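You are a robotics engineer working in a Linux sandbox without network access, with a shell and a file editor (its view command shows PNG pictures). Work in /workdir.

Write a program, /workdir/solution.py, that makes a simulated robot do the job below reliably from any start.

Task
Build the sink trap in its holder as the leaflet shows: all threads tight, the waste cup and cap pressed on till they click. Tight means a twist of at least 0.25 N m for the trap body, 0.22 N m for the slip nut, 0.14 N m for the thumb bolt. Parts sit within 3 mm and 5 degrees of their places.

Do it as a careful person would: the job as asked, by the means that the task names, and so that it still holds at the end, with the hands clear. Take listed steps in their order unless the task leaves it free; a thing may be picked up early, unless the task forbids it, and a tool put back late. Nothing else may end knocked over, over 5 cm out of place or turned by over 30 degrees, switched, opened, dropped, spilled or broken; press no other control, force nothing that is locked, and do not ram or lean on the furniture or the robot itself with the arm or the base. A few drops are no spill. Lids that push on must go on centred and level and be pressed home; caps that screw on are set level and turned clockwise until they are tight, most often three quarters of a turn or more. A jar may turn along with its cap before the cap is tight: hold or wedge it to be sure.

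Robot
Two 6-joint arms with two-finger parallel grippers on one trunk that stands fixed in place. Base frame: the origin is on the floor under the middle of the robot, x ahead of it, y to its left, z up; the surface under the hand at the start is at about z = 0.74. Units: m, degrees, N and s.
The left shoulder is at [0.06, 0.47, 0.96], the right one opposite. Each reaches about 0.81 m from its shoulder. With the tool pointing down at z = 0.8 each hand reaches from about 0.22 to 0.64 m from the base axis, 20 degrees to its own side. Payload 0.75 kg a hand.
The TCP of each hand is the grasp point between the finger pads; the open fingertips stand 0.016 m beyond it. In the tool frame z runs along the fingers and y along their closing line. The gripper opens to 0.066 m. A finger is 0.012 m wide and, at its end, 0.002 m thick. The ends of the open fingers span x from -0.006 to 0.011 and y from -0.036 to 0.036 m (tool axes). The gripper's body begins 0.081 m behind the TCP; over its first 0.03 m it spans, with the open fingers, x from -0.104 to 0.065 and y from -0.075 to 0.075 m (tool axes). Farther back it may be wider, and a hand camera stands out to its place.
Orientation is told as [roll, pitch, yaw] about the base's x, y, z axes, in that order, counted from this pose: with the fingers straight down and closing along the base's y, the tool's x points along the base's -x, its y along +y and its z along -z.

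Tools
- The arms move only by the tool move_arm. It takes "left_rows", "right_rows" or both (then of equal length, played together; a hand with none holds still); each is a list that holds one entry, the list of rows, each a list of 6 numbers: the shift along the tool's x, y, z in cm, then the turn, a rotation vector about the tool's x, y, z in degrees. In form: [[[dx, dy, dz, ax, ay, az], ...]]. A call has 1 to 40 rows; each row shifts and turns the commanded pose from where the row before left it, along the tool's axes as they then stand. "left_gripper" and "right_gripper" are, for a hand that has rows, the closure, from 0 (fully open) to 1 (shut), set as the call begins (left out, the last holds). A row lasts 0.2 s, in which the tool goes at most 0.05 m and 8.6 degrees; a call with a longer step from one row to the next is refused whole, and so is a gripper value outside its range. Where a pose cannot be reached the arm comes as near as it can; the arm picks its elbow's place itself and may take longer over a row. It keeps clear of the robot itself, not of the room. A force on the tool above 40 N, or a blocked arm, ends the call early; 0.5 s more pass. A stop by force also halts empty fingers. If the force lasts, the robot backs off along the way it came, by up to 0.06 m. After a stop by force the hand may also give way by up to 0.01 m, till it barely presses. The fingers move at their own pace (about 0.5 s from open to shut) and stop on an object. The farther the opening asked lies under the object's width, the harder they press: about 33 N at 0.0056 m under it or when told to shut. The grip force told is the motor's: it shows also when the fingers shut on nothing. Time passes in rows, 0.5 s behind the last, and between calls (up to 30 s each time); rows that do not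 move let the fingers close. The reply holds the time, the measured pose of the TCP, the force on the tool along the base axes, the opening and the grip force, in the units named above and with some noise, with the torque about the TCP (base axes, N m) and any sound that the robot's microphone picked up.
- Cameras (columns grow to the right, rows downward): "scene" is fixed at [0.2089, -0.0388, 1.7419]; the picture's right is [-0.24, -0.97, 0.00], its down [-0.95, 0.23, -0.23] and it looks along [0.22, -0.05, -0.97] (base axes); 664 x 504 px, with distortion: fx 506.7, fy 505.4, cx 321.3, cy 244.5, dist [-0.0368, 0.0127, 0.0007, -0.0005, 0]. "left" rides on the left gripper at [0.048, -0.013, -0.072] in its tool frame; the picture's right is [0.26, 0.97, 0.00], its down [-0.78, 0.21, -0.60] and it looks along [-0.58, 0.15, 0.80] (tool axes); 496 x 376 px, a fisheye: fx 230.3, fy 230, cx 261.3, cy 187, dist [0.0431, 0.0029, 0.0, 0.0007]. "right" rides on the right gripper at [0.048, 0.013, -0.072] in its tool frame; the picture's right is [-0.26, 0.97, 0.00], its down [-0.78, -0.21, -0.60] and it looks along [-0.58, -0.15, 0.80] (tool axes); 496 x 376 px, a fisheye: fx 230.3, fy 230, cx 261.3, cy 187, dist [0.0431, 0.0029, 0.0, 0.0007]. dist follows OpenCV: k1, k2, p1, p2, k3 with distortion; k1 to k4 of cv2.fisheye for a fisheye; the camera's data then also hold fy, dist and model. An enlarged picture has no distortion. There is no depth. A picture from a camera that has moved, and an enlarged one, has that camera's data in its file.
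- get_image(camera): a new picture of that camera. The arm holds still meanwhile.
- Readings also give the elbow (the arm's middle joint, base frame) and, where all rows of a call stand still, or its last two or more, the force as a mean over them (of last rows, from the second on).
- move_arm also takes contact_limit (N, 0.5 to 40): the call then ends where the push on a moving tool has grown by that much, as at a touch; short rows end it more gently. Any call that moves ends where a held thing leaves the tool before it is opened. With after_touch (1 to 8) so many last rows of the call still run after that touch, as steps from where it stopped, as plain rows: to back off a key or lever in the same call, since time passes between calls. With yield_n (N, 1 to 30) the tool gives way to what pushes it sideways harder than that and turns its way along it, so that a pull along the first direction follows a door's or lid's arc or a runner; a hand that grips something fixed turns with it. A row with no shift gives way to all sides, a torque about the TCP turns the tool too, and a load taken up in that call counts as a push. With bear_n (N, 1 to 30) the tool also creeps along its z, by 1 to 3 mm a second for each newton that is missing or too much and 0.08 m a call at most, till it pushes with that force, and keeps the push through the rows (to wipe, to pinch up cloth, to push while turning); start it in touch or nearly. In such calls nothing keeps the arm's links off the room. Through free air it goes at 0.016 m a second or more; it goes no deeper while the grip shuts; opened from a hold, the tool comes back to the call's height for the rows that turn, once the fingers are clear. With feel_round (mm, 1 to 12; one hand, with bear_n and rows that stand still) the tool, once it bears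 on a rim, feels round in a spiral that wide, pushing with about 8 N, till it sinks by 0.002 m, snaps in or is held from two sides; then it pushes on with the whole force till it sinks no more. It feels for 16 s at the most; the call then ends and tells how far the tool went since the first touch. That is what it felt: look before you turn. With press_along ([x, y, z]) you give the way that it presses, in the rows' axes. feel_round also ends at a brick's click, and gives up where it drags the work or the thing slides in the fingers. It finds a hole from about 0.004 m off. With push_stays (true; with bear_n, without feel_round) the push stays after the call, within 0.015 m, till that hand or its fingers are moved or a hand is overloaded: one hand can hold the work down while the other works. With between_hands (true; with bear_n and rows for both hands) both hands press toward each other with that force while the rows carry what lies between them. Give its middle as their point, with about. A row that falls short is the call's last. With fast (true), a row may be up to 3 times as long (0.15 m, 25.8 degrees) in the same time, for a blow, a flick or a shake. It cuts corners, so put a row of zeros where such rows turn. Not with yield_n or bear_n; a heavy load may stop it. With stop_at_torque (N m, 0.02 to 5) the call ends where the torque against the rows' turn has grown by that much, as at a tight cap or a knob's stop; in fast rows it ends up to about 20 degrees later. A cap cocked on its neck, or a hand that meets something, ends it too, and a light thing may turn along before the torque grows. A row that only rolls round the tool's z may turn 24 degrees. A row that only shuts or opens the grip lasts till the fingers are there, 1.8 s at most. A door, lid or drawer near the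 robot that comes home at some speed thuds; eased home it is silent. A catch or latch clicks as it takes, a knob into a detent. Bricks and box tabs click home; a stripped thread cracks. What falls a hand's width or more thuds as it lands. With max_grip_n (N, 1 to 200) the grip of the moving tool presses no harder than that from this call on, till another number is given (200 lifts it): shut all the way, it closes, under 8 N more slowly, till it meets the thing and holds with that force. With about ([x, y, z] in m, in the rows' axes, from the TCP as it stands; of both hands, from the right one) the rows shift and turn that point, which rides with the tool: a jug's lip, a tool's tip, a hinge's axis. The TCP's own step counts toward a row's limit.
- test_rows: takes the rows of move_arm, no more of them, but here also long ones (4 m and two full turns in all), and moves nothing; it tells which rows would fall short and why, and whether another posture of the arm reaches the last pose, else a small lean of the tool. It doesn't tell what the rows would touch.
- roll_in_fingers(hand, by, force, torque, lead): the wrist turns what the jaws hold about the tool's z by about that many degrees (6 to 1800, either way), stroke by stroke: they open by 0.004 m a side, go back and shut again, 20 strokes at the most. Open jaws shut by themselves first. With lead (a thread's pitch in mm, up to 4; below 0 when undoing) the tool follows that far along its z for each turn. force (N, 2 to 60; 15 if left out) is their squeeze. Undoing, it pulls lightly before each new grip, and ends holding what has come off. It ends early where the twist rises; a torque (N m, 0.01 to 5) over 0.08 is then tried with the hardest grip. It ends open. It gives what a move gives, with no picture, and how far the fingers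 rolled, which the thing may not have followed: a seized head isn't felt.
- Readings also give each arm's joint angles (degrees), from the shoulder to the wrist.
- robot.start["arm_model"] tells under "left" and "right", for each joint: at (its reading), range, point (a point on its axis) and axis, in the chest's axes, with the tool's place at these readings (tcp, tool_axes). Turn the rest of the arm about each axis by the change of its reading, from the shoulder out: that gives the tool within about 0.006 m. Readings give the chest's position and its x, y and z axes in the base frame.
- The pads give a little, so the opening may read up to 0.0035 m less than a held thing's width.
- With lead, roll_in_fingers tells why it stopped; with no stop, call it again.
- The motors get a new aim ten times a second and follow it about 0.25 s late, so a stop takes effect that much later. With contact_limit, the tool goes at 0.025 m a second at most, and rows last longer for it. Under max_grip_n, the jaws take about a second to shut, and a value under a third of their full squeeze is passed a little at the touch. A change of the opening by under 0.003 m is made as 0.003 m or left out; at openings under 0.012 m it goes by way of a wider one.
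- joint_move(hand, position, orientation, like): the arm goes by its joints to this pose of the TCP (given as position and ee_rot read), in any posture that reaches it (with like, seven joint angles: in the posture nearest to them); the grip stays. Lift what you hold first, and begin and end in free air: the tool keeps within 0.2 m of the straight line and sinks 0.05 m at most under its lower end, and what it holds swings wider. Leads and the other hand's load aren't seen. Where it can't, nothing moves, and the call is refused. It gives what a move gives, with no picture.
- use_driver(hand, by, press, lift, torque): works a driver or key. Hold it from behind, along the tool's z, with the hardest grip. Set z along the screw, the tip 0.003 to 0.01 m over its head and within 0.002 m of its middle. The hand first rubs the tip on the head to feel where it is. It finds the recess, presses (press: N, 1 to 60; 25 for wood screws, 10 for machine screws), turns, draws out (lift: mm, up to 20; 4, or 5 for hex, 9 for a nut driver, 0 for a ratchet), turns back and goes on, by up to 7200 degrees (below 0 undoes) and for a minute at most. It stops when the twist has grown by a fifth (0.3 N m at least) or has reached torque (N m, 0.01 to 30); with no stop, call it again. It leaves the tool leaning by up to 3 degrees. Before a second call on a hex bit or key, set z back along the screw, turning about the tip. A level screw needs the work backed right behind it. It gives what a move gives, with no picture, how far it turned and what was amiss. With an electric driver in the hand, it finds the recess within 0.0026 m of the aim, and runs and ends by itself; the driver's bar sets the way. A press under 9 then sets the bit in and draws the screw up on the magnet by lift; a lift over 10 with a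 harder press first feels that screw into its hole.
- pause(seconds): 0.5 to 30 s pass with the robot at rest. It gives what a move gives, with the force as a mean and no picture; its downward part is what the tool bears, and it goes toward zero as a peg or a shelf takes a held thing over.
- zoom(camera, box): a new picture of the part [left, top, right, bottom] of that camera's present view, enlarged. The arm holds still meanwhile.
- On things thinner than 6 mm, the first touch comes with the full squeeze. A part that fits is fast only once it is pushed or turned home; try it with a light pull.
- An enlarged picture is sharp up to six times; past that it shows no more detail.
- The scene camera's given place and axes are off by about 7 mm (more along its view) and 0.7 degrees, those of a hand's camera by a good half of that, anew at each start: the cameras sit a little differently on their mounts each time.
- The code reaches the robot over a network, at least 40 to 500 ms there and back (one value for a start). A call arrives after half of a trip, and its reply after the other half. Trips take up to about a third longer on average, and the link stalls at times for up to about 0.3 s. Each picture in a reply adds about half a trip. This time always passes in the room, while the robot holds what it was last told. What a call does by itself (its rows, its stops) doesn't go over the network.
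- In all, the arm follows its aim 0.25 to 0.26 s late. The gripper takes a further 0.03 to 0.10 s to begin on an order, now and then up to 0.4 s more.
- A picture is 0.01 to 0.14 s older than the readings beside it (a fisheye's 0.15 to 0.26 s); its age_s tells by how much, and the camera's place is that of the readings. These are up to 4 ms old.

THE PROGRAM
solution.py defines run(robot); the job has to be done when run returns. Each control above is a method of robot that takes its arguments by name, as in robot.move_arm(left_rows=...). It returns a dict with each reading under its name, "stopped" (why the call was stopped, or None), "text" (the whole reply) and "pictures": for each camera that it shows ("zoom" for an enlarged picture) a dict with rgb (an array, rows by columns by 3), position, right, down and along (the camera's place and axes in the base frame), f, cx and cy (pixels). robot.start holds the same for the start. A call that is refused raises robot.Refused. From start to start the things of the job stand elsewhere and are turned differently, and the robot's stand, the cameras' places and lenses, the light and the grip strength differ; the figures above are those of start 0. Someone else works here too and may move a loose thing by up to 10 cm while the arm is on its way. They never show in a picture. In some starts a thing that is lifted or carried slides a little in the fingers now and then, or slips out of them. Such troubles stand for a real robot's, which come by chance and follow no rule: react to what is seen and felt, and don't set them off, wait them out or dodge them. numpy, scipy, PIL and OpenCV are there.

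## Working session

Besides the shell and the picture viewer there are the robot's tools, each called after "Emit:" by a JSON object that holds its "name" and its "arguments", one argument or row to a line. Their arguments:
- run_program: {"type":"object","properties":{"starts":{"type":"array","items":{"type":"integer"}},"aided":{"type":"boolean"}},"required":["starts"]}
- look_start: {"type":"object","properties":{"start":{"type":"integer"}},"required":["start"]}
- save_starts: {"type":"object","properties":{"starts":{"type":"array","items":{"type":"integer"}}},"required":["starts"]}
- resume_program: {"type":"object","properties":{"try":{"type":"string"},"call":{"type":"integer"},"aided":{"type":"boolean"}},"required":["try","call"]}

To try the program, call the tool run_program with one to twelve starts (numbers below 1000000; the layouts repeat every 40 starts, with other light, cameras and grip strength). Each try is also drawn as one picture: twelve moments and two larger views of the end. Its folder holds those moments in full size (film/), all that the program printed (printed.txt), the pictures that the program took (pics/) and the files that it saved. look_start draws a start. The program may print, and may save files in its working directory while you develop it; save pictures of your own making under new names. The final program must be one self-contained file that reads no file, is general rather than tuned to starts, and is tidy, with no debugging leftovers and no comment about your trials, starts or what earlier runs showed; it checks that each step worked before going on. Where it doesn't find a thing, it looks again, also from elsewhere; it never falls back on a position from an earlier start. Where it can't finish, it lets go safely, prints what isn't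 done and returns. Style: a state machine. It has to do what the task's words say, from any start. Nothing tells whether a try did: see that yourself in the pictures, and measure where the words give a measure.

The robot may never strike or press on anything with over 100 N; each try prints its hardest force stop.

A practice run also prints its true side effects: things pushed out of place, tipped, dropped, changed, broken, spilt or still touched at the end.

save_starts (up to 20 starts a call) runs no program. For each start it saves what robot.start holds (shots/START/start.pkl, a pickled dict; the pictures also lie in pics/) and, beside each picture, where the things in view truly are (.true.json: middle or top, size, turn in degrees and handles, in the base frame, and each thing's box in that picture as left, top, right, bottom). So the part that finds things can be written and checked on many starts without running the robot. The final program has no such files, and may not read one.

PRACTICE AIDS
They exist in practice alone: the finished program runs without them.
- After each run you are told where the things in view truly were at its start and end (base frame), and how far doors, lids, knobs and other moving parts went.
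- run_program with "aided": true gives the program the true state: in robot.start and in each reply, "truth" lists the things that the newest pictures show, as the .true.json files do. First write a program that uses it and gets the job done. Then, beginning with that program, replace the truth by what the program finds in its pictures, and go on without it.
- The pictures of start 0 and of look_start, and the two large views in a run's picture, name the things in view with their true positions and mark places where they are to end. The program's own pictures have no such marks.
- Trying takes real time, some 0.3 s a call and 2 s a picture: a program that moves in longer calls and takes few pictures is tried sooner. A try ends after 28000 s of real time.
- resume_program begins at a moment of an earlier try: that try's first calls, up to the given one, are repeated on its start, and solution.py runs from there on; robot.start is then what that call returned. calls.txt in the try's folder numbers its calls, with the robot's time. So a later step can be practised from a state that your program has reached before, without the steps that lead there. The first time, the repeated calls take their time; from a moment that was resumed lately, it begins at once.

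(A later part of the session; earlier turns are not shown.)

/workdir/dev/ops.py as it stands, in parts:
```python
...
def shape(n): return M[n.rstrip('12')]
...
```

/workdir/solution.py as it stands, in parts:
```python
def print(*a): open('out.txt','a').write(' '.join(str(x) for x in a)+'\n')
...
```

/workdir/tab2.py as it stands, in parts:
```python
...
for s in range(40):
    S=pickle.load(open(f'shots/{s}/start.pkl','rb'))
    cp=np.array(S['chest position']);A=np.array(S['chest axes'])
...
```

View /workdir/start0/pics/000_scene.png

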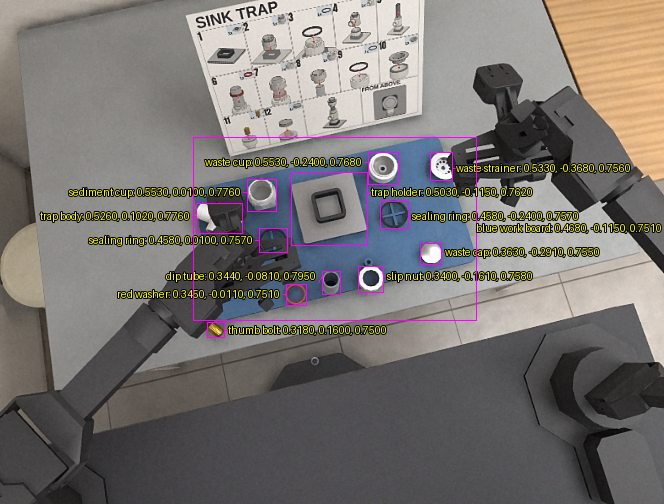

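```bash
cd /workdir; ls runs; ls pics | head -50; cat runs/029_start4/calls.txt | tail -5; cat dev/x18.py dev/x19.py; python3 - <<'E'
import pickle
s=pickle.load(open('shots/0/start.pkl','rb'))
for k,v in s.items():
    if k=='pictures':
        for c,p in v.items(): print(c,{a:(b if a!='rgb' else b.shape) for a,b in p.items()})
    else: print(k,str(v)[:1500])
E
```

```text
003_start0
004_start0
005_start0
006_start0
007_start0
007_start4
007_start8
008_start0
008_start4
009_start0
010_start0
010_start13
010_start4
010_start8
011_start4
012_start4
013_start4
014_start4
015_start4
016_start4
017_start4
018_start4
019_start0
020_start11
020_start4
020_start5
021_start4
022_start4
023_start4
024_start4
025_start4
026_start4
027_start4
028_start4
029_start4
824 1679.7 s move_arm
825 1679.9 s zoom
826 1682.1 s move_arm
827 1684.2 s move_arm
828 1684.5 s zoom
def run(robot):
    w=World(robot,'/workdir/runs/026_start4/mark_r.pkl'); L,R=w.arms['left'],w.arms['right']
    try:
        a=R; w.things['cup']=pose(np.eye(3),w.things['cup'][:3,3]); top=apply(w.things['cup'],np.array([0,0,.041])); yaw=radial('right',top); N=['ring','cup']
        a.joint(hand_at([.44,-.17,.98],yaw-30,30)); y=chooseyaw(a,'ring2',.0025,36,0)
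        pick2(a,'ring2',.0025,36,y,open=.016,off=rz(D(y))@[0,.0265,0]); a.line(shift(0,0,.03)@a.T); v=look(a); T=fitheld(a,v,5); show(a,v); print(tilt(T))
        a.line(shift(0,0,.2)@a.T,step=.02); a.joint(hand_at(top+[0,0,.04]+rz(D(yaw))@[0,.0265,0],yaw,36)); goal=upright(a,top+[0,0,.012]); hover(a,goal,1); goal[2,3]-=.009; hover(a,goal,1)
        goal[2,3]-=.002; a.settle(held_to(a,goal),n=4); state(a); print(w.tr('ring'))
        release(a,'ring2',pose(np.eye(3),top-[0,0,.003]),.012); a.line(shift(0,0,.03)@a.T); a.grip(.066); v=look(a); print(tilt(fitloose(a,v,'ring2',3,2)),w.tr('ring')); show(a,v); w.mark('s')
        a.joint(hand_at([.5,-.25,.98],0,30)); w.things['strainer']=pose(rx(D(18)),[.554,-.289,.7455]); N=['strainer','cup']
        a.joint(hand_at([.554,-.29,.83],0,30)); v=look(a); fitloose(a,v,'strainer',(8,8,.1),3); show(a,v)
        pick2(a,'strainer',.015,36,chooseyaw(a,'strainer',.015,36,0),ang=(2,2,.1),pos=1.5); a.line(shift(0,0,.05)@a.T); v=look(a); print(tilt(fitheld(a,v))); show(a,v); brief(a,N)
        a.line(shift(0,0,.18)@a.T,step=.02); a.joint(hand_at(top+[0,0,.05],yaw,36)); goal=upright(a,top+[0,0,.012]); hover(a,goal,1); goal[2,3]-=.009; hover(a,goal,1); w.mark('t')
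        for z in (-.006,-.012,-.016):
            g=held_to(a,shift(0,0,z)@goal); a.line(g,learn=False); brief(a,N,z)
        for f in (6,0): press(a,(0,0,-f)); brief(a,N,f)
        release(a,'strainer'); a.line(shift(0,0,.03)@a.T); v=look(a); print(fitloose(a,v,'strainer',(1,1,.1),1.5)[:3,3]*1e3,w.tr('ring')); show(a,v); brief(a,N); w.mark('u')
        a.line(shift(-.08,-.06,0)@a.T); a.joint(hand([.42,-.42,1.05],0,10))
        c=np.array([.403,-.026,.758]); a=L; a.joint(hand_at([.39,.05,.98],-90,25)); a.joint(hand_at(c+[0,0,.05],-100,25)); v=look(a); res=[]
        for az in range(0,360,30):
            T=fit(v,'bolt',pose(rz(D(az))@ry(np.pi/2),c)@shift(0,0,-.021),scene(w,w.things)+a.own(),(1,1,15),(3,3,1)); res.append((lastq,az,T))
        _,az,T=max(res,key=lambda r:r[0]); w.things['bolt']=T; show(a,v); sd=np.degrees(np.arctan2(-T[1,2],-T[0,2])); print('stud dir',sd)
        a.joint(hand_at([.39,.05,.98],-90,25)); w.mark('v')
        if sd>0: a.joint(hand([.42,.42,1.05],0,10)); a=R; a.joint(hand_at([.39,-.1,.98],90,25))
        G=lambda:hand_at(apply(w.things['bolt'],np.array([0,0,.035])),np.degrees(np.arctan2(-w.things['bolt'][1,2],-w.things['bolt'][0,2])),43)
        print(np.degrees(ik(a.h,G())))
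        a.joint(shift(0,0,.03)@G(),grip=.4); v=look(a); fitloose(a,v,'bolt',(1,1,3),1); show(a,v); a.settle(shift(0,0,.014)@G(),.0012); print('at',fmt(a.settle(G(),.0009)))
        a.grip(0,200,rows=6); a.held=('bolt',inv(a.T)@w.things.pop('bolt')); a.line(shift(0,0,.05)@a.T); v=look(a); fitheld(a,v); show(a,v); N=['bolt','strainer','cup']; brief(a,N); w.mark('w')
        a.line(shift(0,0,.2)@a.T,step=.02); yaw=radial(a.h,top); Ts=[(abs(o),held_to(a,pose(rz(D(s)),top+[0,0,.02]))) for s in range(0,360,5) for o in [0]]
        Ts=[(abs(abs(ik(a.h,T)[5])-D(152)),T) for _,T in Ts if ik(a.h,T) is not None and ik(a.h,T)[2]>D(38) and ik(a.h,T)[4]>D(20) and ik(a.h,T)[5]<0]; T=min(Ts,key=lambda t:t[0])[1]; print(np.degrees(ik(a.h,T)))
        a.joint(shift(-.06,0,.02)@T,like=ik(a.h,T)); a.line(T); goal=upright(a,top+[0,0,.012]); hover(a,goal,1); goal[2,3]=top[2]-.006; hover(a,goal,2); w.mark('x')
        for z in (-.005,-.009,-.013,-.016):
            g=held_to(a,shift(0,0,z)@goal); a.line(g,learn=False); brief(a,N,z)
        press(a,(0,0,-4)); brief(a,N); T0=a.T; print(np.degrees(a.q))
        for i in range(2): turn(a,T0,top,-15*i,-15*i-15,F=3,relax=False); brief(a,N,i); print(np.degrees(a.q))
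        press(a,(0,0,0)); v=look(a); fitheld(a,v); show(a,v); release(a,'bolt',width=.034); brief(a,N,'rel'); a.line(shift(0,0,.04)@a.T); v=look(a); print(fitloose(a,v,'bolt',(2,2,.1),1.5)[:3,3]*1e3); show(a,v); w.mark('y')
        a.joint(hand_at(top+[0,0,.06],yaw+40,42),like=ik(a.h,hand_at(top+[0,0,.06],yaw+40,42)))
        screw(a,'bolt',.036,42,yaw,80,N,16,0,open=.036,each=2)
        a.line(shift(0,0,.04)@a.T); v=look(a); print(fitloose(a,v,'bolt',(2,2,.1),1.5)[:3,3]*1e3); show(a,v); w.mark('z')
    finally: w.save()
def run(robot):
    w=World(robot,'/workdir/runs/028_start4/mark_y.pkl'); L,R=w.arms['left'],w.arms['right']
    try:
        top=apply(w.things['cup'],np.array([0,0,.041])); N=['bolt','cup','tube']
        a=L; a.line(shift(-.06,.08,0)@a.T,step=.03); T=hand([.42,.42,1.05],0,10); a.joint(T,like=ik('left',T))
        a=R; yaw=radial('right',top); w.things['bolt']=shift(top[0],top[1],.942); a.joint(hand_at(top+[0,0,.05],yaw+30,45),grip=.45); v=look(a); T=fitloose(a,v,'bolt',(1,1,.1),1.5); print(T[:3,3]*1e3); show(a,v); sw=80
        for k in range(14):
            c=apply(w.things['bolt'],np.array([0,0,.035])); c[2]=w.tr('bolt')[0][0][2]+.014; G=hand_at(c,yaw+sw/2,45); a.line(G,ang=8); d=a.settle(G,.0015,2); w.mark(f'bolt{k}')
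            a.grip(0,200,rows=3); T0=a.T; y0=w.tr('bolt')[0][1]; c0=w.tr('cup')[0][1]
            r=turn(a,T0,c,0,-sw,F=2,relax=False,step=8 if k<2 else 6,**(dict(stop_at_torque=.2) if k>1 else {})); brief(a,N,f'{k} {np.round(d[3:]*1e3,1)}')
            dy=(y0-w.tr('bolt')[0][1])%360; dc=(c0-w.tr('cup')[0][1]+180)%360-180
            if r['stopped']: a.sync(readpose(w.last,'right')); brief(a,N,'sync')
            if r['stopped'] or not sw-25<dy<sw+25 or dc>25:
                T0=a.T
                for i in range(4): turn(a,T0,c,-4*i,-4*i-4,F=2,relax=False); brief(a,N,i)
                press(a,(0,0,0),rows=2); a.grip(.036,rows=2); break
            a.send([a.q+a.lag(a.q,0*a.q)]*2,grip=.45)
        a.line(shift(0,0,.03)@a.T); v=look(a); T=fitloose(a,v,'bolt',(1,1,.1),1.5); print(T[:3,3]*1e3); show(a,v); w.mark('z'); top=apply(T,np.array([0,0,.042])); top[2]=w.tr('bolt')[0][0][2]+.021
        a.joint(hand_at([.38,-.22,.98],90,25)); pick2(a,'cap',.007,44,chooseyaw(a,'cap',.007,44,90),open=.058); a.line(shift(0,0,.05)@a.T); v=look(a); print(tilt(fitheld(a,v))); show(a,v); N=['cap','bolt']; brief(a,N)
        a.line(shift(0,0,.2)@a.T,step=.03); a.joint(hand_at(top+[0,0,.03],yaw,44)); goal=upright(a,top+[0,0,.012]); hover(a,goal,1); goal[2,3]-=.009; hover(a,goal,1); w.mark('za')
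        for z in (-.004,-.008):
            g=held_to(a,shift(0,0,z)@goal); a.line(g,learn=False); brief(a,N,z)
        for f in (5,10,15,20,25,0): press(a,(0,0,-f),rows=2); brief(a,N,f)
        v=look(a); print(fitheld(a,v)[:3,3]*1e3); show(a,v); release(a,'cap'); brief(a,N,'rel'); a.line(shift(0,0,.03)@a.T); v=look(a); print(fitloose(a,v,'cap',(1,1,.1),1.5)[:3,3]*1e3); show(a,v); w.mark('zz')
    finally: w.save()
stopped None
text clock: 0.0
left_position: [0.3515, 0.0383, 0.9601]
left_ee_rot: [0.7, 0.5, 0.0]
left_ft_force: [-1.0, -0.1, 0.1]
left_ft_torque: [-0.02, -0.02, 0.0]
left_width: 0.0659
left_grip_force: 0.2
left_joint angles: [55.9, 35.9, 0.0, 55.7, 0.1, 89.3, 55.9]
left_elbow: [0.1861, 0.2841, 1.168]
right_position: [0.3999, -0.3187, 1.0598]
right_ee_rot: [-0.3, 0.5, 0.0]
right_ft_force: [-0.2, -0.8, 0.4]
right_ft_torque: [0.02, -0.04, 0.01]
right_width: 0.0659
right_grip_force: 0.0
right_joint angles: [24.1, 2.8, 0.0, 86.7, -0.1, 91.1, 24.0]
right_elbow: [0.1281, -0.4399, 1.2571]
chest position: [-0.0, -0.0, 0.9601]
chest axes: [[1.0, 0.0, 0.0], [0.0, 1.0, 0.0], [0.0, 0.0, 1.0]]
clock 0.0
left_position [0.3515, 0.0383, 0.9601]
left_ee_rot [0.7, 0.5, 0.0]
left_ft_force [-1.0, -0.1, 0.1]
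left_ft_torque [-0.02, -0.02, 0.0]
left_width 0.0659
left_grip_force 0.2
left_joint angles [55.9, 35.9, 0.0, 55.7, 0.1, 89.3, 55.9]
left_elbow [0.1861, 0.2841, 1.168]
right_position [0.3999, -0.3187, 1.0598]
right_ee_rot [-0.3, 0.5, 0.0]
right_ft_force [-0.2, -0.8, 0.4]
right_ft_torque [0.02, -0.04, 0.01]
right_width 0.0659
right_grip_force 0.0
right_joint angles [24.1, 2.8, 0.0, 86.7, -0.1, 91.1, 24.0]
right_elbow [0.1281, -0.4399, 1.2571]
chest position [-0.0, -0.0, 0.9601]
chest axes [[1.0, 0.0, 0.0], [0.0, 1.0, 0.0], [0.0, 0.0, 1.0]]
scene {'position': array([ 0.2089, -0.0388,  1.7419]), 'right': array([-0.2358, -0.9718,  0.    ]), 'down': array([-0.9462,  0.2296, -0.2281]), 'along': array([ 0.2216, -0.0538, -0.9736]), 'f': 506.7, 'cx': 321.3, 'cy': 244.5, 'fy': 505.4, 'dist': array([-0.0368,  0.0127,  0.0007, -0.0005,  0.    ]), 'model': 'radial', 'age_s': 0.083, 'rgb': (504, 664, 3)}
right {'position': array([ 0.3513, -0.3055,  1.1336]), 'right': array([ 0.2558,  0.9667, -0.0063]), 'down': array([ 0.7798, -0.2026,  0.5923]), 'along': array([ 0.5713, -0.1564, -0.8057]), 'f': 230.3, 'cx': 261.3, 'cy': 187.0, 'fy': 230.0, 'dist': array([0.0431, 0.0029, 0.    , 0.0007]), 'model': 'fisheye', 'age_s': 0.225, 'rgb': (376, 496, 3)}
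left {'position': array([0.3034, 0.0252, 1.0321]), 'right': array([-0.2555,  0.9667,  0.014 ]), 'down': array([0.7802, 0.1976, 0.5934]), 'along': array([ 0.5709,  0.1625, -0.8048]), 'f': 230.3, 'cx': 261.3, 'cy': 187.0, 'fy': 230.0, 'dist': array([0.0431, 0.0029, 0.    , 0.0007]), 'model': 'fisheye', 'age_s': 0.229, 'rgb': (376, 496, 3)}
arm_model {'left': {'at': [55.95, 35.89, 0.0, 55.68, 0.06, 89.32, 55.91], 'range': [[-175.0, 175.0], [-104.0, 70.0], [0.0, 0.0], [2.0, 178.0], [-175.0, 175.0], [-105.0, 126.0], [-175.0, 175.0]], 'point': [[0.06, 0.47, -0.048], [0.06, 0.47, 0.0], [0.06, 0.47, 0.0], [0.1855, 0.2843, 0.2081], [0.2975, 0.1187, 0.2026], [0.3534, 0.0358, 0.1999], [0.3524, 0.0371, 0.0952]], 'axis': [[0.0, 0.0, -1.0], [0.8285, 0.56, 0.0], [0.0, 0.0, 0.0], [0.8285, 0.56, 0.0], [-0.5598, 0.8282, 0.0274], [0.8285, 0.56, -0.0011], [0.0096, -0.0123, 0.9999]], 'slides': [False, False, False, False, False, False, False], 'tcp': [0.3516, 0.0383, 0.0002], 'tool_axes': [[-1.0, -0.0002, 0.0088], [0.0, 0.9999, 0.0123], [-0.0088, 0.0123, -0.9999]]}, 'right': {'at': [24.05, 2.78, 0.0, 86.71, -0.05, 91.09, 23.96], 'range': [[-175.0, 175.0], [-104.0, 70.0], [0.0, 0.0], [2.0, 178.0], [-175.0, 175.0], [-105.0, 126.0], [-175.0, 175.0]], 'point': [[0.06, -0.47, -0.0481], [0.06, -0.47, 0.0], [0.06, -0.47, 0.0], [0.1276, -0.4398, 0.2968], [0.3102, -0.3583, 0.2986], [0.4015, -0.3176, 0.2995], [0.4006, -0.3181, 0.1947]], 'axis': [[0.0, 0.0, 1.0], [-0.4076, 0.9132, 0.0], [0.0, 0.0, 0.0], [-0.4076, 0.9132, 0.0], [0.9131, 0.4076, 0.009], [-0.4076, 0.9132, -0.0009], [-0.0088, -0.0049, -0.9999]], 'slides': [False, False, False, False, False, False, False], 'tcp': [0.3999, -0.3186, 0.0997], 'tool_axes': [[-1.0, -0.0007, 0.008], [-0.0008, 1.0, -0.0049], [-0.008, -0.0049, -1.0]]}}
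```

```bash
cd /workdir; ls runs/028_start4 | head -40; cat mont.py last.sh; python3 mont.py 4 0.8 $(ls runs/028_start4/d*.png | head -12)
```

```text
calls.txt
d581.png
d593.png
d596.png
d602.png
d614.png
d617.png
d621.png
d631.png
d634.png
d641.png
d655.png
d660.png
d663.png
d669.png
d673.png
d685.png
d700.png
d703.png
film
film.png
log.pkl
mark_s.pkl
mark_t.pkl
mark_u.pkl
mark_v.pkl
mark_w.pkl
mark_x.pkl
mark_y.pkl
out.txt
pics
printed.txt
solution.py
import sys
from PIL import Image, ImageDraw
def mont(files,out,cols=2,scale=1.0,label=True):
    ims=[Image.open(f).convert('RGB') for f in files]
    ims=[m.resize((int(m.width*scale),int(m.height*scale)),Image.LANCZOS) for m in ims]
    W=max(m.width for m in ims);H=max(m.height for m in ims)
    rows=(len(ims)+cols-1)//cols
    o=Image.new('RGB',(W*cols,H*rows))
    for i,m in enumerate(ims):
        o.paste(m,((i%cols)*W,(i//cols)*H))
        if label: ImageDraw.Draw(o).text(((i%cols)*W+3,(i//cols)*H+3),files[i].split('/')[-1],fill=(255,255,0))
    o.save(out)
if __name__=='__main__':
    mont(sys.argv[3:],'/tmp/m.png',int(sys.argv[1]),float(sys.argv[2]))
cd /workdir; d=$(ls -d runs/* | tail -1); grep -v "^loc.*q=0.[89]" $d/out.txt | sed "s/ sd .*//"; ls $d/d*.png >/dev/null 2>&1 && python3 mont.py ${1:-3} ${2:-1} $d/d*.png
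```

View /tmp/m.png

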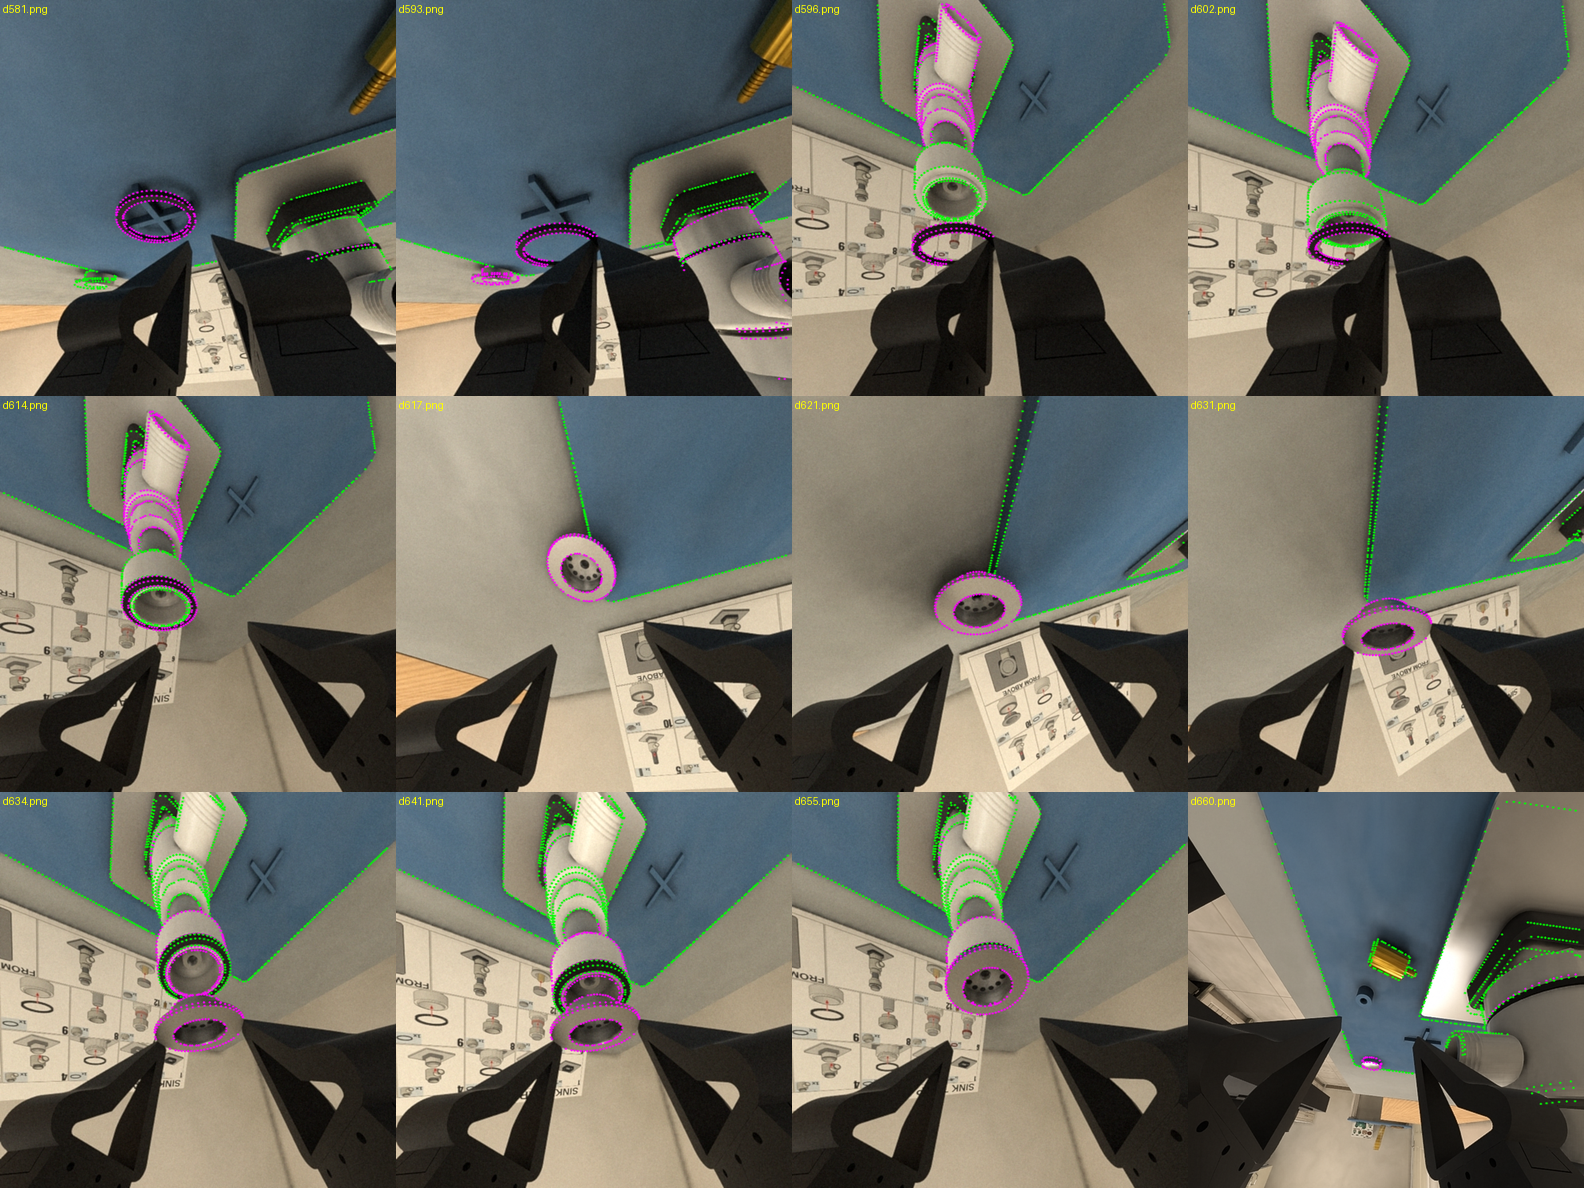

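```bash
cd /workdir; grep -v "^loc\|^MARK" runs/029_start4/out.txt | sed "s/ sd .*//" | cut -c1-200 | head -50; python3 - <<'E'
import pickle,numpy as np
T=pickle.load(open('T.pkl','rb'))
print(T[0])
L=pickle.load(open('runs/029_start4/log.pkl','rb'))
for e in L:
    if e['r'].get('stopped') or 'heard' in e['r'].get('text',''): print(e['n'],e['k'].keys(),e['r']['stopped'],e['r']['text'][-400:])
print([ (e['name'],e['r']['text'][-300:]) for e in L if e['name']=='zoom'][0])
E
```

```text
fit bolt #707 q=0.80 n=64 [-0.05 -0.12  0.  ]deg [0.14 0.35 1.32]mm
[502.13 -15.39 943.32]
0 [-0.4 -0.9 -1.3] z 975.7 F [-4.4 -6.   1.9] Mz 0.13 0.0185 bolt:[505, -15, 963],22,0 cup:[505, -15, 939],-53,0 tube:[505, -15, 886],-95,0
1 [ 0.4 -0.3  2. ] z 978.9 F [-4.  -5.9  0.3] Mz 0.09 0.0185 bolt:[504, -15, 963],-58,0 cup:[504, -15, 939],-77,0 tube:[504, -15, 886],-120,0
2 [-0.4 -1.   0.4] z 977.6 F [-3.9 -5.6  1.2] Mz 0.09 0.0185 bolt:[504, -15, 963],-138,0 cup:[504, -15, 939],-88,0 tube:[504, -15, 886],-131,0
3 [-0.1  0.2 -0.2] z 976.1 F [-4.3 -6.3  1.6] Mz 0.11 0.0185 bolt:[504, -16, 962],142,0 cup:[504, -16, 939],-92,0 tube:[504, -15, 886],-134,0
4 [ 0.6 -0.7 -0. ] z 976.1 F [-4.1 -5.6  2.5] Mz 0.14 0.0185 bolt:[504, -15, 962],62,0 cup:[504, -15, 939],-103,0 tube:[504, -15, 886],-145,0
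5 [ 0.6 -0.9 -4. ] z 971.9 F [-4.2 -7.   1.1] Mz 0.1 0.0185 bolt:[504, -15, 962],-17,1 cup:[504, -15, 940],-112,0 tube:[504, -15, 886],-154,0
6 [-0.2  0.1  2.8] z 978.4 F [-4.5 -5.9  2.4] Mz 0.12 0.0185 bolt:[504, -16, 962],-97,0 cup:[504, -16, 939],-114,0 tube:[504, -15, 886],-157,0
7 [-0.7 -0.6  0.9] z 977.3 F [-4.3 -5.3  2.3] Mz 0.07 0.0185 bolt:[505, -15, 962],-177,1 cup:[505, -15, 940],-116,1 tube:[504, -15, 886],-158,1
8 [ 0.1 -0.7  0.7] z 976.5 F [-5.4 -7.1  0.9] Mz 0.11 0.0185 bolt:[504, -15, 961],103,0 cup:[504, -15, 939],-117,0 tube:[504, -15, 886],-160,0
9 [-0.6 -0.6 -0.9] z 974.4 F [-4.9 -7.1  2.6] Mz 0.09 0.0185 bolt:[505, -15, 961],23,0 cup:[504, -15, 940],-120,0 tube:[504, -15, 886],-163,0
10 [ 0.6  0.3 -0.1] z 974.5 F [-5.  -7.   1.9] Mz 0.1 0.0185 bolt:[504, -15, 961],-55,0 cup:[504, -15, 940],-123,0 tube:[504, -15, 886],-166,0
11 [-0.9 -0.4 -0.6] z 974.7 F [-4.1 -6.7  2.6] Mz 0.12 0.0185 bolt:[505, -15, 961],-136,0 cup:[504, -15, 939],-129,0 tube:[504, -15, 886],-172,0
12 [-0.6  0.1 -2.8] z 972.4 F [-5.6 -6.2  1.6] Mz 0.11 0.0185 bolt:[506, -15, 961],146,1 cup:[505, -15, 940],-137,1 tube:[504, -15, 887],-180,1
13 [-0.5 -0.6 -1.2] z 972.9 F [-4.  -5.7  2.2] Mz 0.13 0.0185 bolt:[505, -15, 960],66,0 cup:[505, -15, 940],-144,0 tube:[504, -15, 886],174,0
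fit bolt #781 q=0.76 n=61 [ 0.12 -0.38 -0.  ]deg [-0.68  0.75  0.4 ]mm
[501.45 -14.64 943.73]
yaw 90
fit cap #784 q=0.82 n=84 [ 0.04 -0.01  0.  ]deg [-0.21  0.05  0.4 ]mm
fit cap #786 q=0.82 n=81 [ 0.03 -0.03 -0.  ]deg [ 0.25 -0.18  0.2 ]mm
at [-0.    0.31  0.21]deg [-2.27  0.33 -1.58]mm
gripped z 754.2 F [-1.2 -0.3 -0.6] Tq [ 0.03 -0.02 -0.03] w 0.0411 gf 30.9 []
fit cap #800 q=0.86 n=67 [0.56 0.   0.01]deg [-1.88  0.04  0.56]mm
0.9739420157636892
 z 807.2 F [-0.7 -0.5  0.4] Mz -0.04 0.0411 cap:[372, -243, 808],-166,0 bolt:[504, -15, 960],66,0
fit cap #803 q=0.88 n=64 [-0.03  0.41 -0.  ]deg [ 0.07  0.15 -0.24]mm
hover [-0.33 -0.44 -0.27]deg [ 1.39 -0.79  0.67]mm
fit cap #810 q=0.86 n=64 [ 0.16 -0.08  0.  ]deg [ 0.02  0.03 -0.01]mm
hover [-0.08 -0.07  0.16]deg [-0.1   0.01  0.05]mm
-0.004 z 984.3 F [-1.8 -0.8 -1.4] Mz -0.0 0.0411 cap:[502, -16, 986],149,1 bolt:[503, -15, 960],66,0
-0.008 z 980.1 F [-2.7 -2.3 -1.8] Mz 0.01 0.0411 cap:[503, -16, 981],149,1 bolt:[503, -16, 960],66,1
5 z 979.2 F [2.4 3.6 5.1] Mz -0.02 0.0411 cap:[503, -16, 981],149,1 bolt:[503, -16, 960],66,0
10 z 979.1 F [ 0.3 -0.1  9.3] Mz 0.01 0.0411 cap:[503, -17, 980],149,1 bolt:[503, -16, 960],66,1
15 z 978.2 F [ 0.3  1.  15.2] Mz -0.0 0.0411 cap:[502, -17, 979],149,1 bolt:[502, -17, 960],66,1 heard: snap
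20 z 977.1 F [ 4.1  3.5 21.2] Mz 0.01 0.0411 cap:[502, -17, 979],149,1 bolt:[502, -17, 960],66,1
25 z 967.2 F [ 2.4  2.4 24.9] Mz 0.03 0.0403 cap:[500, -18, 979],143,1 bolt:[501, -18, 960],60,1
0 z 969.0 F [-4.  -3.3 -4.1] Mz -0.03 0.0403 cap:[501, -19, 981],143,1 bolt:[501, -18, 962],60,1
fit cap #825 q=0.82 n=37 [ 3.1  -2.32  0.02]deg [ 0.37  0.59 -0.16]mm
[499.34 -17.76 964.01]
rel z 970.8 F [-1.4 -1.3 -1.6] Mz 0.0 0.0659 cap:[504, -16, 979],143,0 bolt:[504, -16, 960],60,0
fit cap #828 q=0.72 n=49 [-0.05 -0.01 -0.  ]deg [1.65 1.34 0.73]mm
[500.99 -16.42 964.74]
{'sediment cup': {'name': 'sediment cup', 'centre': [0.553, 0.01, 0.776], 'size': [0.056, 0.056, 0.056], 'yaw': -90.0, 'tilt': 0, 'foot_top_z': [0.748, 0.804], 'box': [409, 103, 445, 132]}, 'sealing ring L': {'name': 'sealing ring', 'centre': [0.458, 0.01, 0.757], 'size': [0.056, 0.056, 0.004], 'yaw': -90.0, 'tilt': 0, 'foot_top_z': [0.755, 0.759], 'box': [406, 54, 438, 91]}, 'dip tube': {'name': 'dip tube', 'centre': [0.344, -0.081, 0.795], 'size': [0.031, 0.031, 0.095], 'yaw': 86.0, 'tilt': 0, 'foot_top_z': [0.748, 0.843], 'box': [361, -11, 424, 36]}, 'red washer': {'name': 'red washer', 'centre': [0.345, -0.011, 0.751], 'size': [0.039, 0.039, 0.007], 'yaw': -49.0, 'tilt': 0, 'foot_top_z': [0.748, 0.755], 'box': [398, 0, 424, 29]}, 'sealing ring R': {'name': 'sealing ring', 'centre': [0.458, -0.24, 0.757], 'size': [0.056, 0.056, 0.004], 'yaw': -90.0, 'tilt': 0, 'foot_top_z': [0.755, 0.759], 'box': [284, 78, 319, 112]}, 'waste strainer': {'name': 'waste strainer', 'centre': [0.533, -0.368, 0.756], 'size': [0.059, 0.059, 0.017], 'yaw': 129.0, 'tilt': 0, 'foot_top_z': [0.748, 0.765], 'box': [226, 137, 258, 167]}, 'trap body': {'name': 'trap body', 'centre': [0.526, 0.102, 0.776], 'size': [0.056, 0.086, 0.068], 'yaw':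 51.0, 'tilt': 90, 'foot_top_z': [0.748, 0.804], 'box': [434, 73, 479, 123]}, 'slip nut': {'name': 'slip nut', 'centre': [0.34, -0.161, 0.758], 'size': [0.048, 0.048, 0.02], 'yaw': 0.0, 'tilt': 0, 'foot_top_z': [0.748, 0.768], 'box': [315, -2, 354, 35]}, 'waste cup': {'name': 'waste cup', 'centre': [0.553, -0.24, 0.768], 'size': [0.056, 0.056, 0.041], 'yaw': -90.0, 'tilt': 0, 'foot_top_z': [0.748, 0.789], 'box': [296, 129, 330, 164]}, 'thumb bolt': {'name': 'thumb bolt', 'centre': [0.318, 0.16, 0.75], 'size': [0.02, 0.02, 0.042], 'yaw': 129.0, 'tilt': 90, 'foot_top_z': [0.736, 0.764], 'box': [457, -14, 481, 14]}, 'waste cap': {'name': 'waste cap', 'centre': [0.363, -0.291, 0.755], 'size': [0.042, 0.042, 0.014], 'yaw': 10.0, 'tilt': 0, 'foot_top_z': [0.748, 0.762], 'box': [243, 34, 271, 60]}, 'blue work board': {'name': 'blue work board', 'centre': [0.468, -0.115, 0.751], 'size': [0.53, 0.28, 0.022], 'yaw': -90.0, 'tilt': 0, 'foot_top_z': [0.74, 0.762], 'box': [193, -33, 500, 183]}, 'trap holder': {'name': 'trap holder', 'centre': [0.503, -0.115, 0.762], 'size': [0.13, 0.13, 0.028], 'yaw': -90.0, 'tilt': 0, 'foot_top_z': [0.748, 0.776], 'box': [330, 57, 405, 124]}}
821 dict_keys(['right_rows']) None ]
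right_mean force: [0.77, 1.11, 14.5]
right_ft_torque: [0.11, -0.1, 0.0]
right_width: 0.0411
right_grip_force: 31.3
right_joint angles: [46.1, 28.9, 0.0, 71.7, -1.9, 36.5, 2.8]
right_elbow: [0.1969, -0.328, 1.194]
right joints allow a turn about the tool's z of: [170.0, -170.0]
chest position: [-0.0002, -0.0, 0.96]
chest axes: [[1.0, 0.0, 0.0002], [0.0, 1.0, 0.0], [-0.0002, 0.0, 1.0]]
heard: snap
('zoom', '0.78 times; it has an f, cx and cy of its own')
```

```bash
cd /workdir; ls shots/1 shots/1/pics; python3 - <<'E'
import pickle,numpy as np,cv2
ims=[]
for s in range(40):
    p=pickle.load(open(f'shots/{s}/start.pkl','rb'))['pictures']['scene']
    im=cv2.resize(p['rgb'],(300,228),interpolation=cv2.INTER_AREA); cv2.putText(im,str(s),(3,15),0,.5,(255,255,0),1); ims.append(im)
ims+=[ims[0]*0]*2
cv2.imwrite('/tmp/m.png',np.vstack([np.hstack(ims[i:i+6]) for i in range(0,42,6)])[...,::-1])
print([ (s,pickle.load(open(f'shots/{s}/start.pkl','rb'))['pictures']['scene']['rgb'].shape[:2],round(pickle.load(open(f'shots/{s}/start.pkl','rb'))['pictures']['scene']['f'])) for s in range(0,40,4)])
print([ (pickle.load(open(f'shots/{s}/start.pkl','rb'))['pictures']['left']['rgb'].shape[:2],round(pickle.load(open(f'shots/{s}/start.pkl','rb'))['pictures']['left']['f']),pickle.load(open(f'shots/{s}/start.pkl','rb'))['pictures']['left']['cx'],pickle.load(open(f'shots/{s}/start.pkl','rb'))['pictures']['left']['cy']) for s in range(0,40,3)])
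E
```

```text
shots/1:
pics
start.pkl

shots/1/pics:
000_left.json
000_left.png
000_left.true.json
000_right.json
000_right.png
000_right.true.json
000_scene.json
000_scene.png
000_scene.true.json
[(0, (504, 664), 507), (4, (504, 664), 663), (8, (504, 664), 663), (12, (504, 664), 508), (16, (504, 664), 663), (20, (504, 664), 588), (24, (504, 664), 613), (28, (504, 664), 663), (32, (504, 664), 475), (36, (504, 664), 600)]
[((376, 496), 230, 261.3, 187.0), ((376, 496), 230, 261.3, 187.0), ((376, 496), 230, 261.3, 187.0), ((376, 496), 230, 261.3, 187.0), ((376, 496), 230, 261.3, 187.0), ((376, 496), 230, 261.3, 187.0), ((376, 496), 230, 261.3, 187.0), ((376, 496), 230, 261.3, 187.0), ((376, 496), 230, 261.3, 187.0), ((376, 496), 230, 261.3, 187.0), ((376, 496), 230, 261.3, 187.0), ((376, 496), 230, 261.3, 187.0), ((376, 496), 230, 261.3, 187.0), ((376, 496), 230, 261.3, 187.0)]
```

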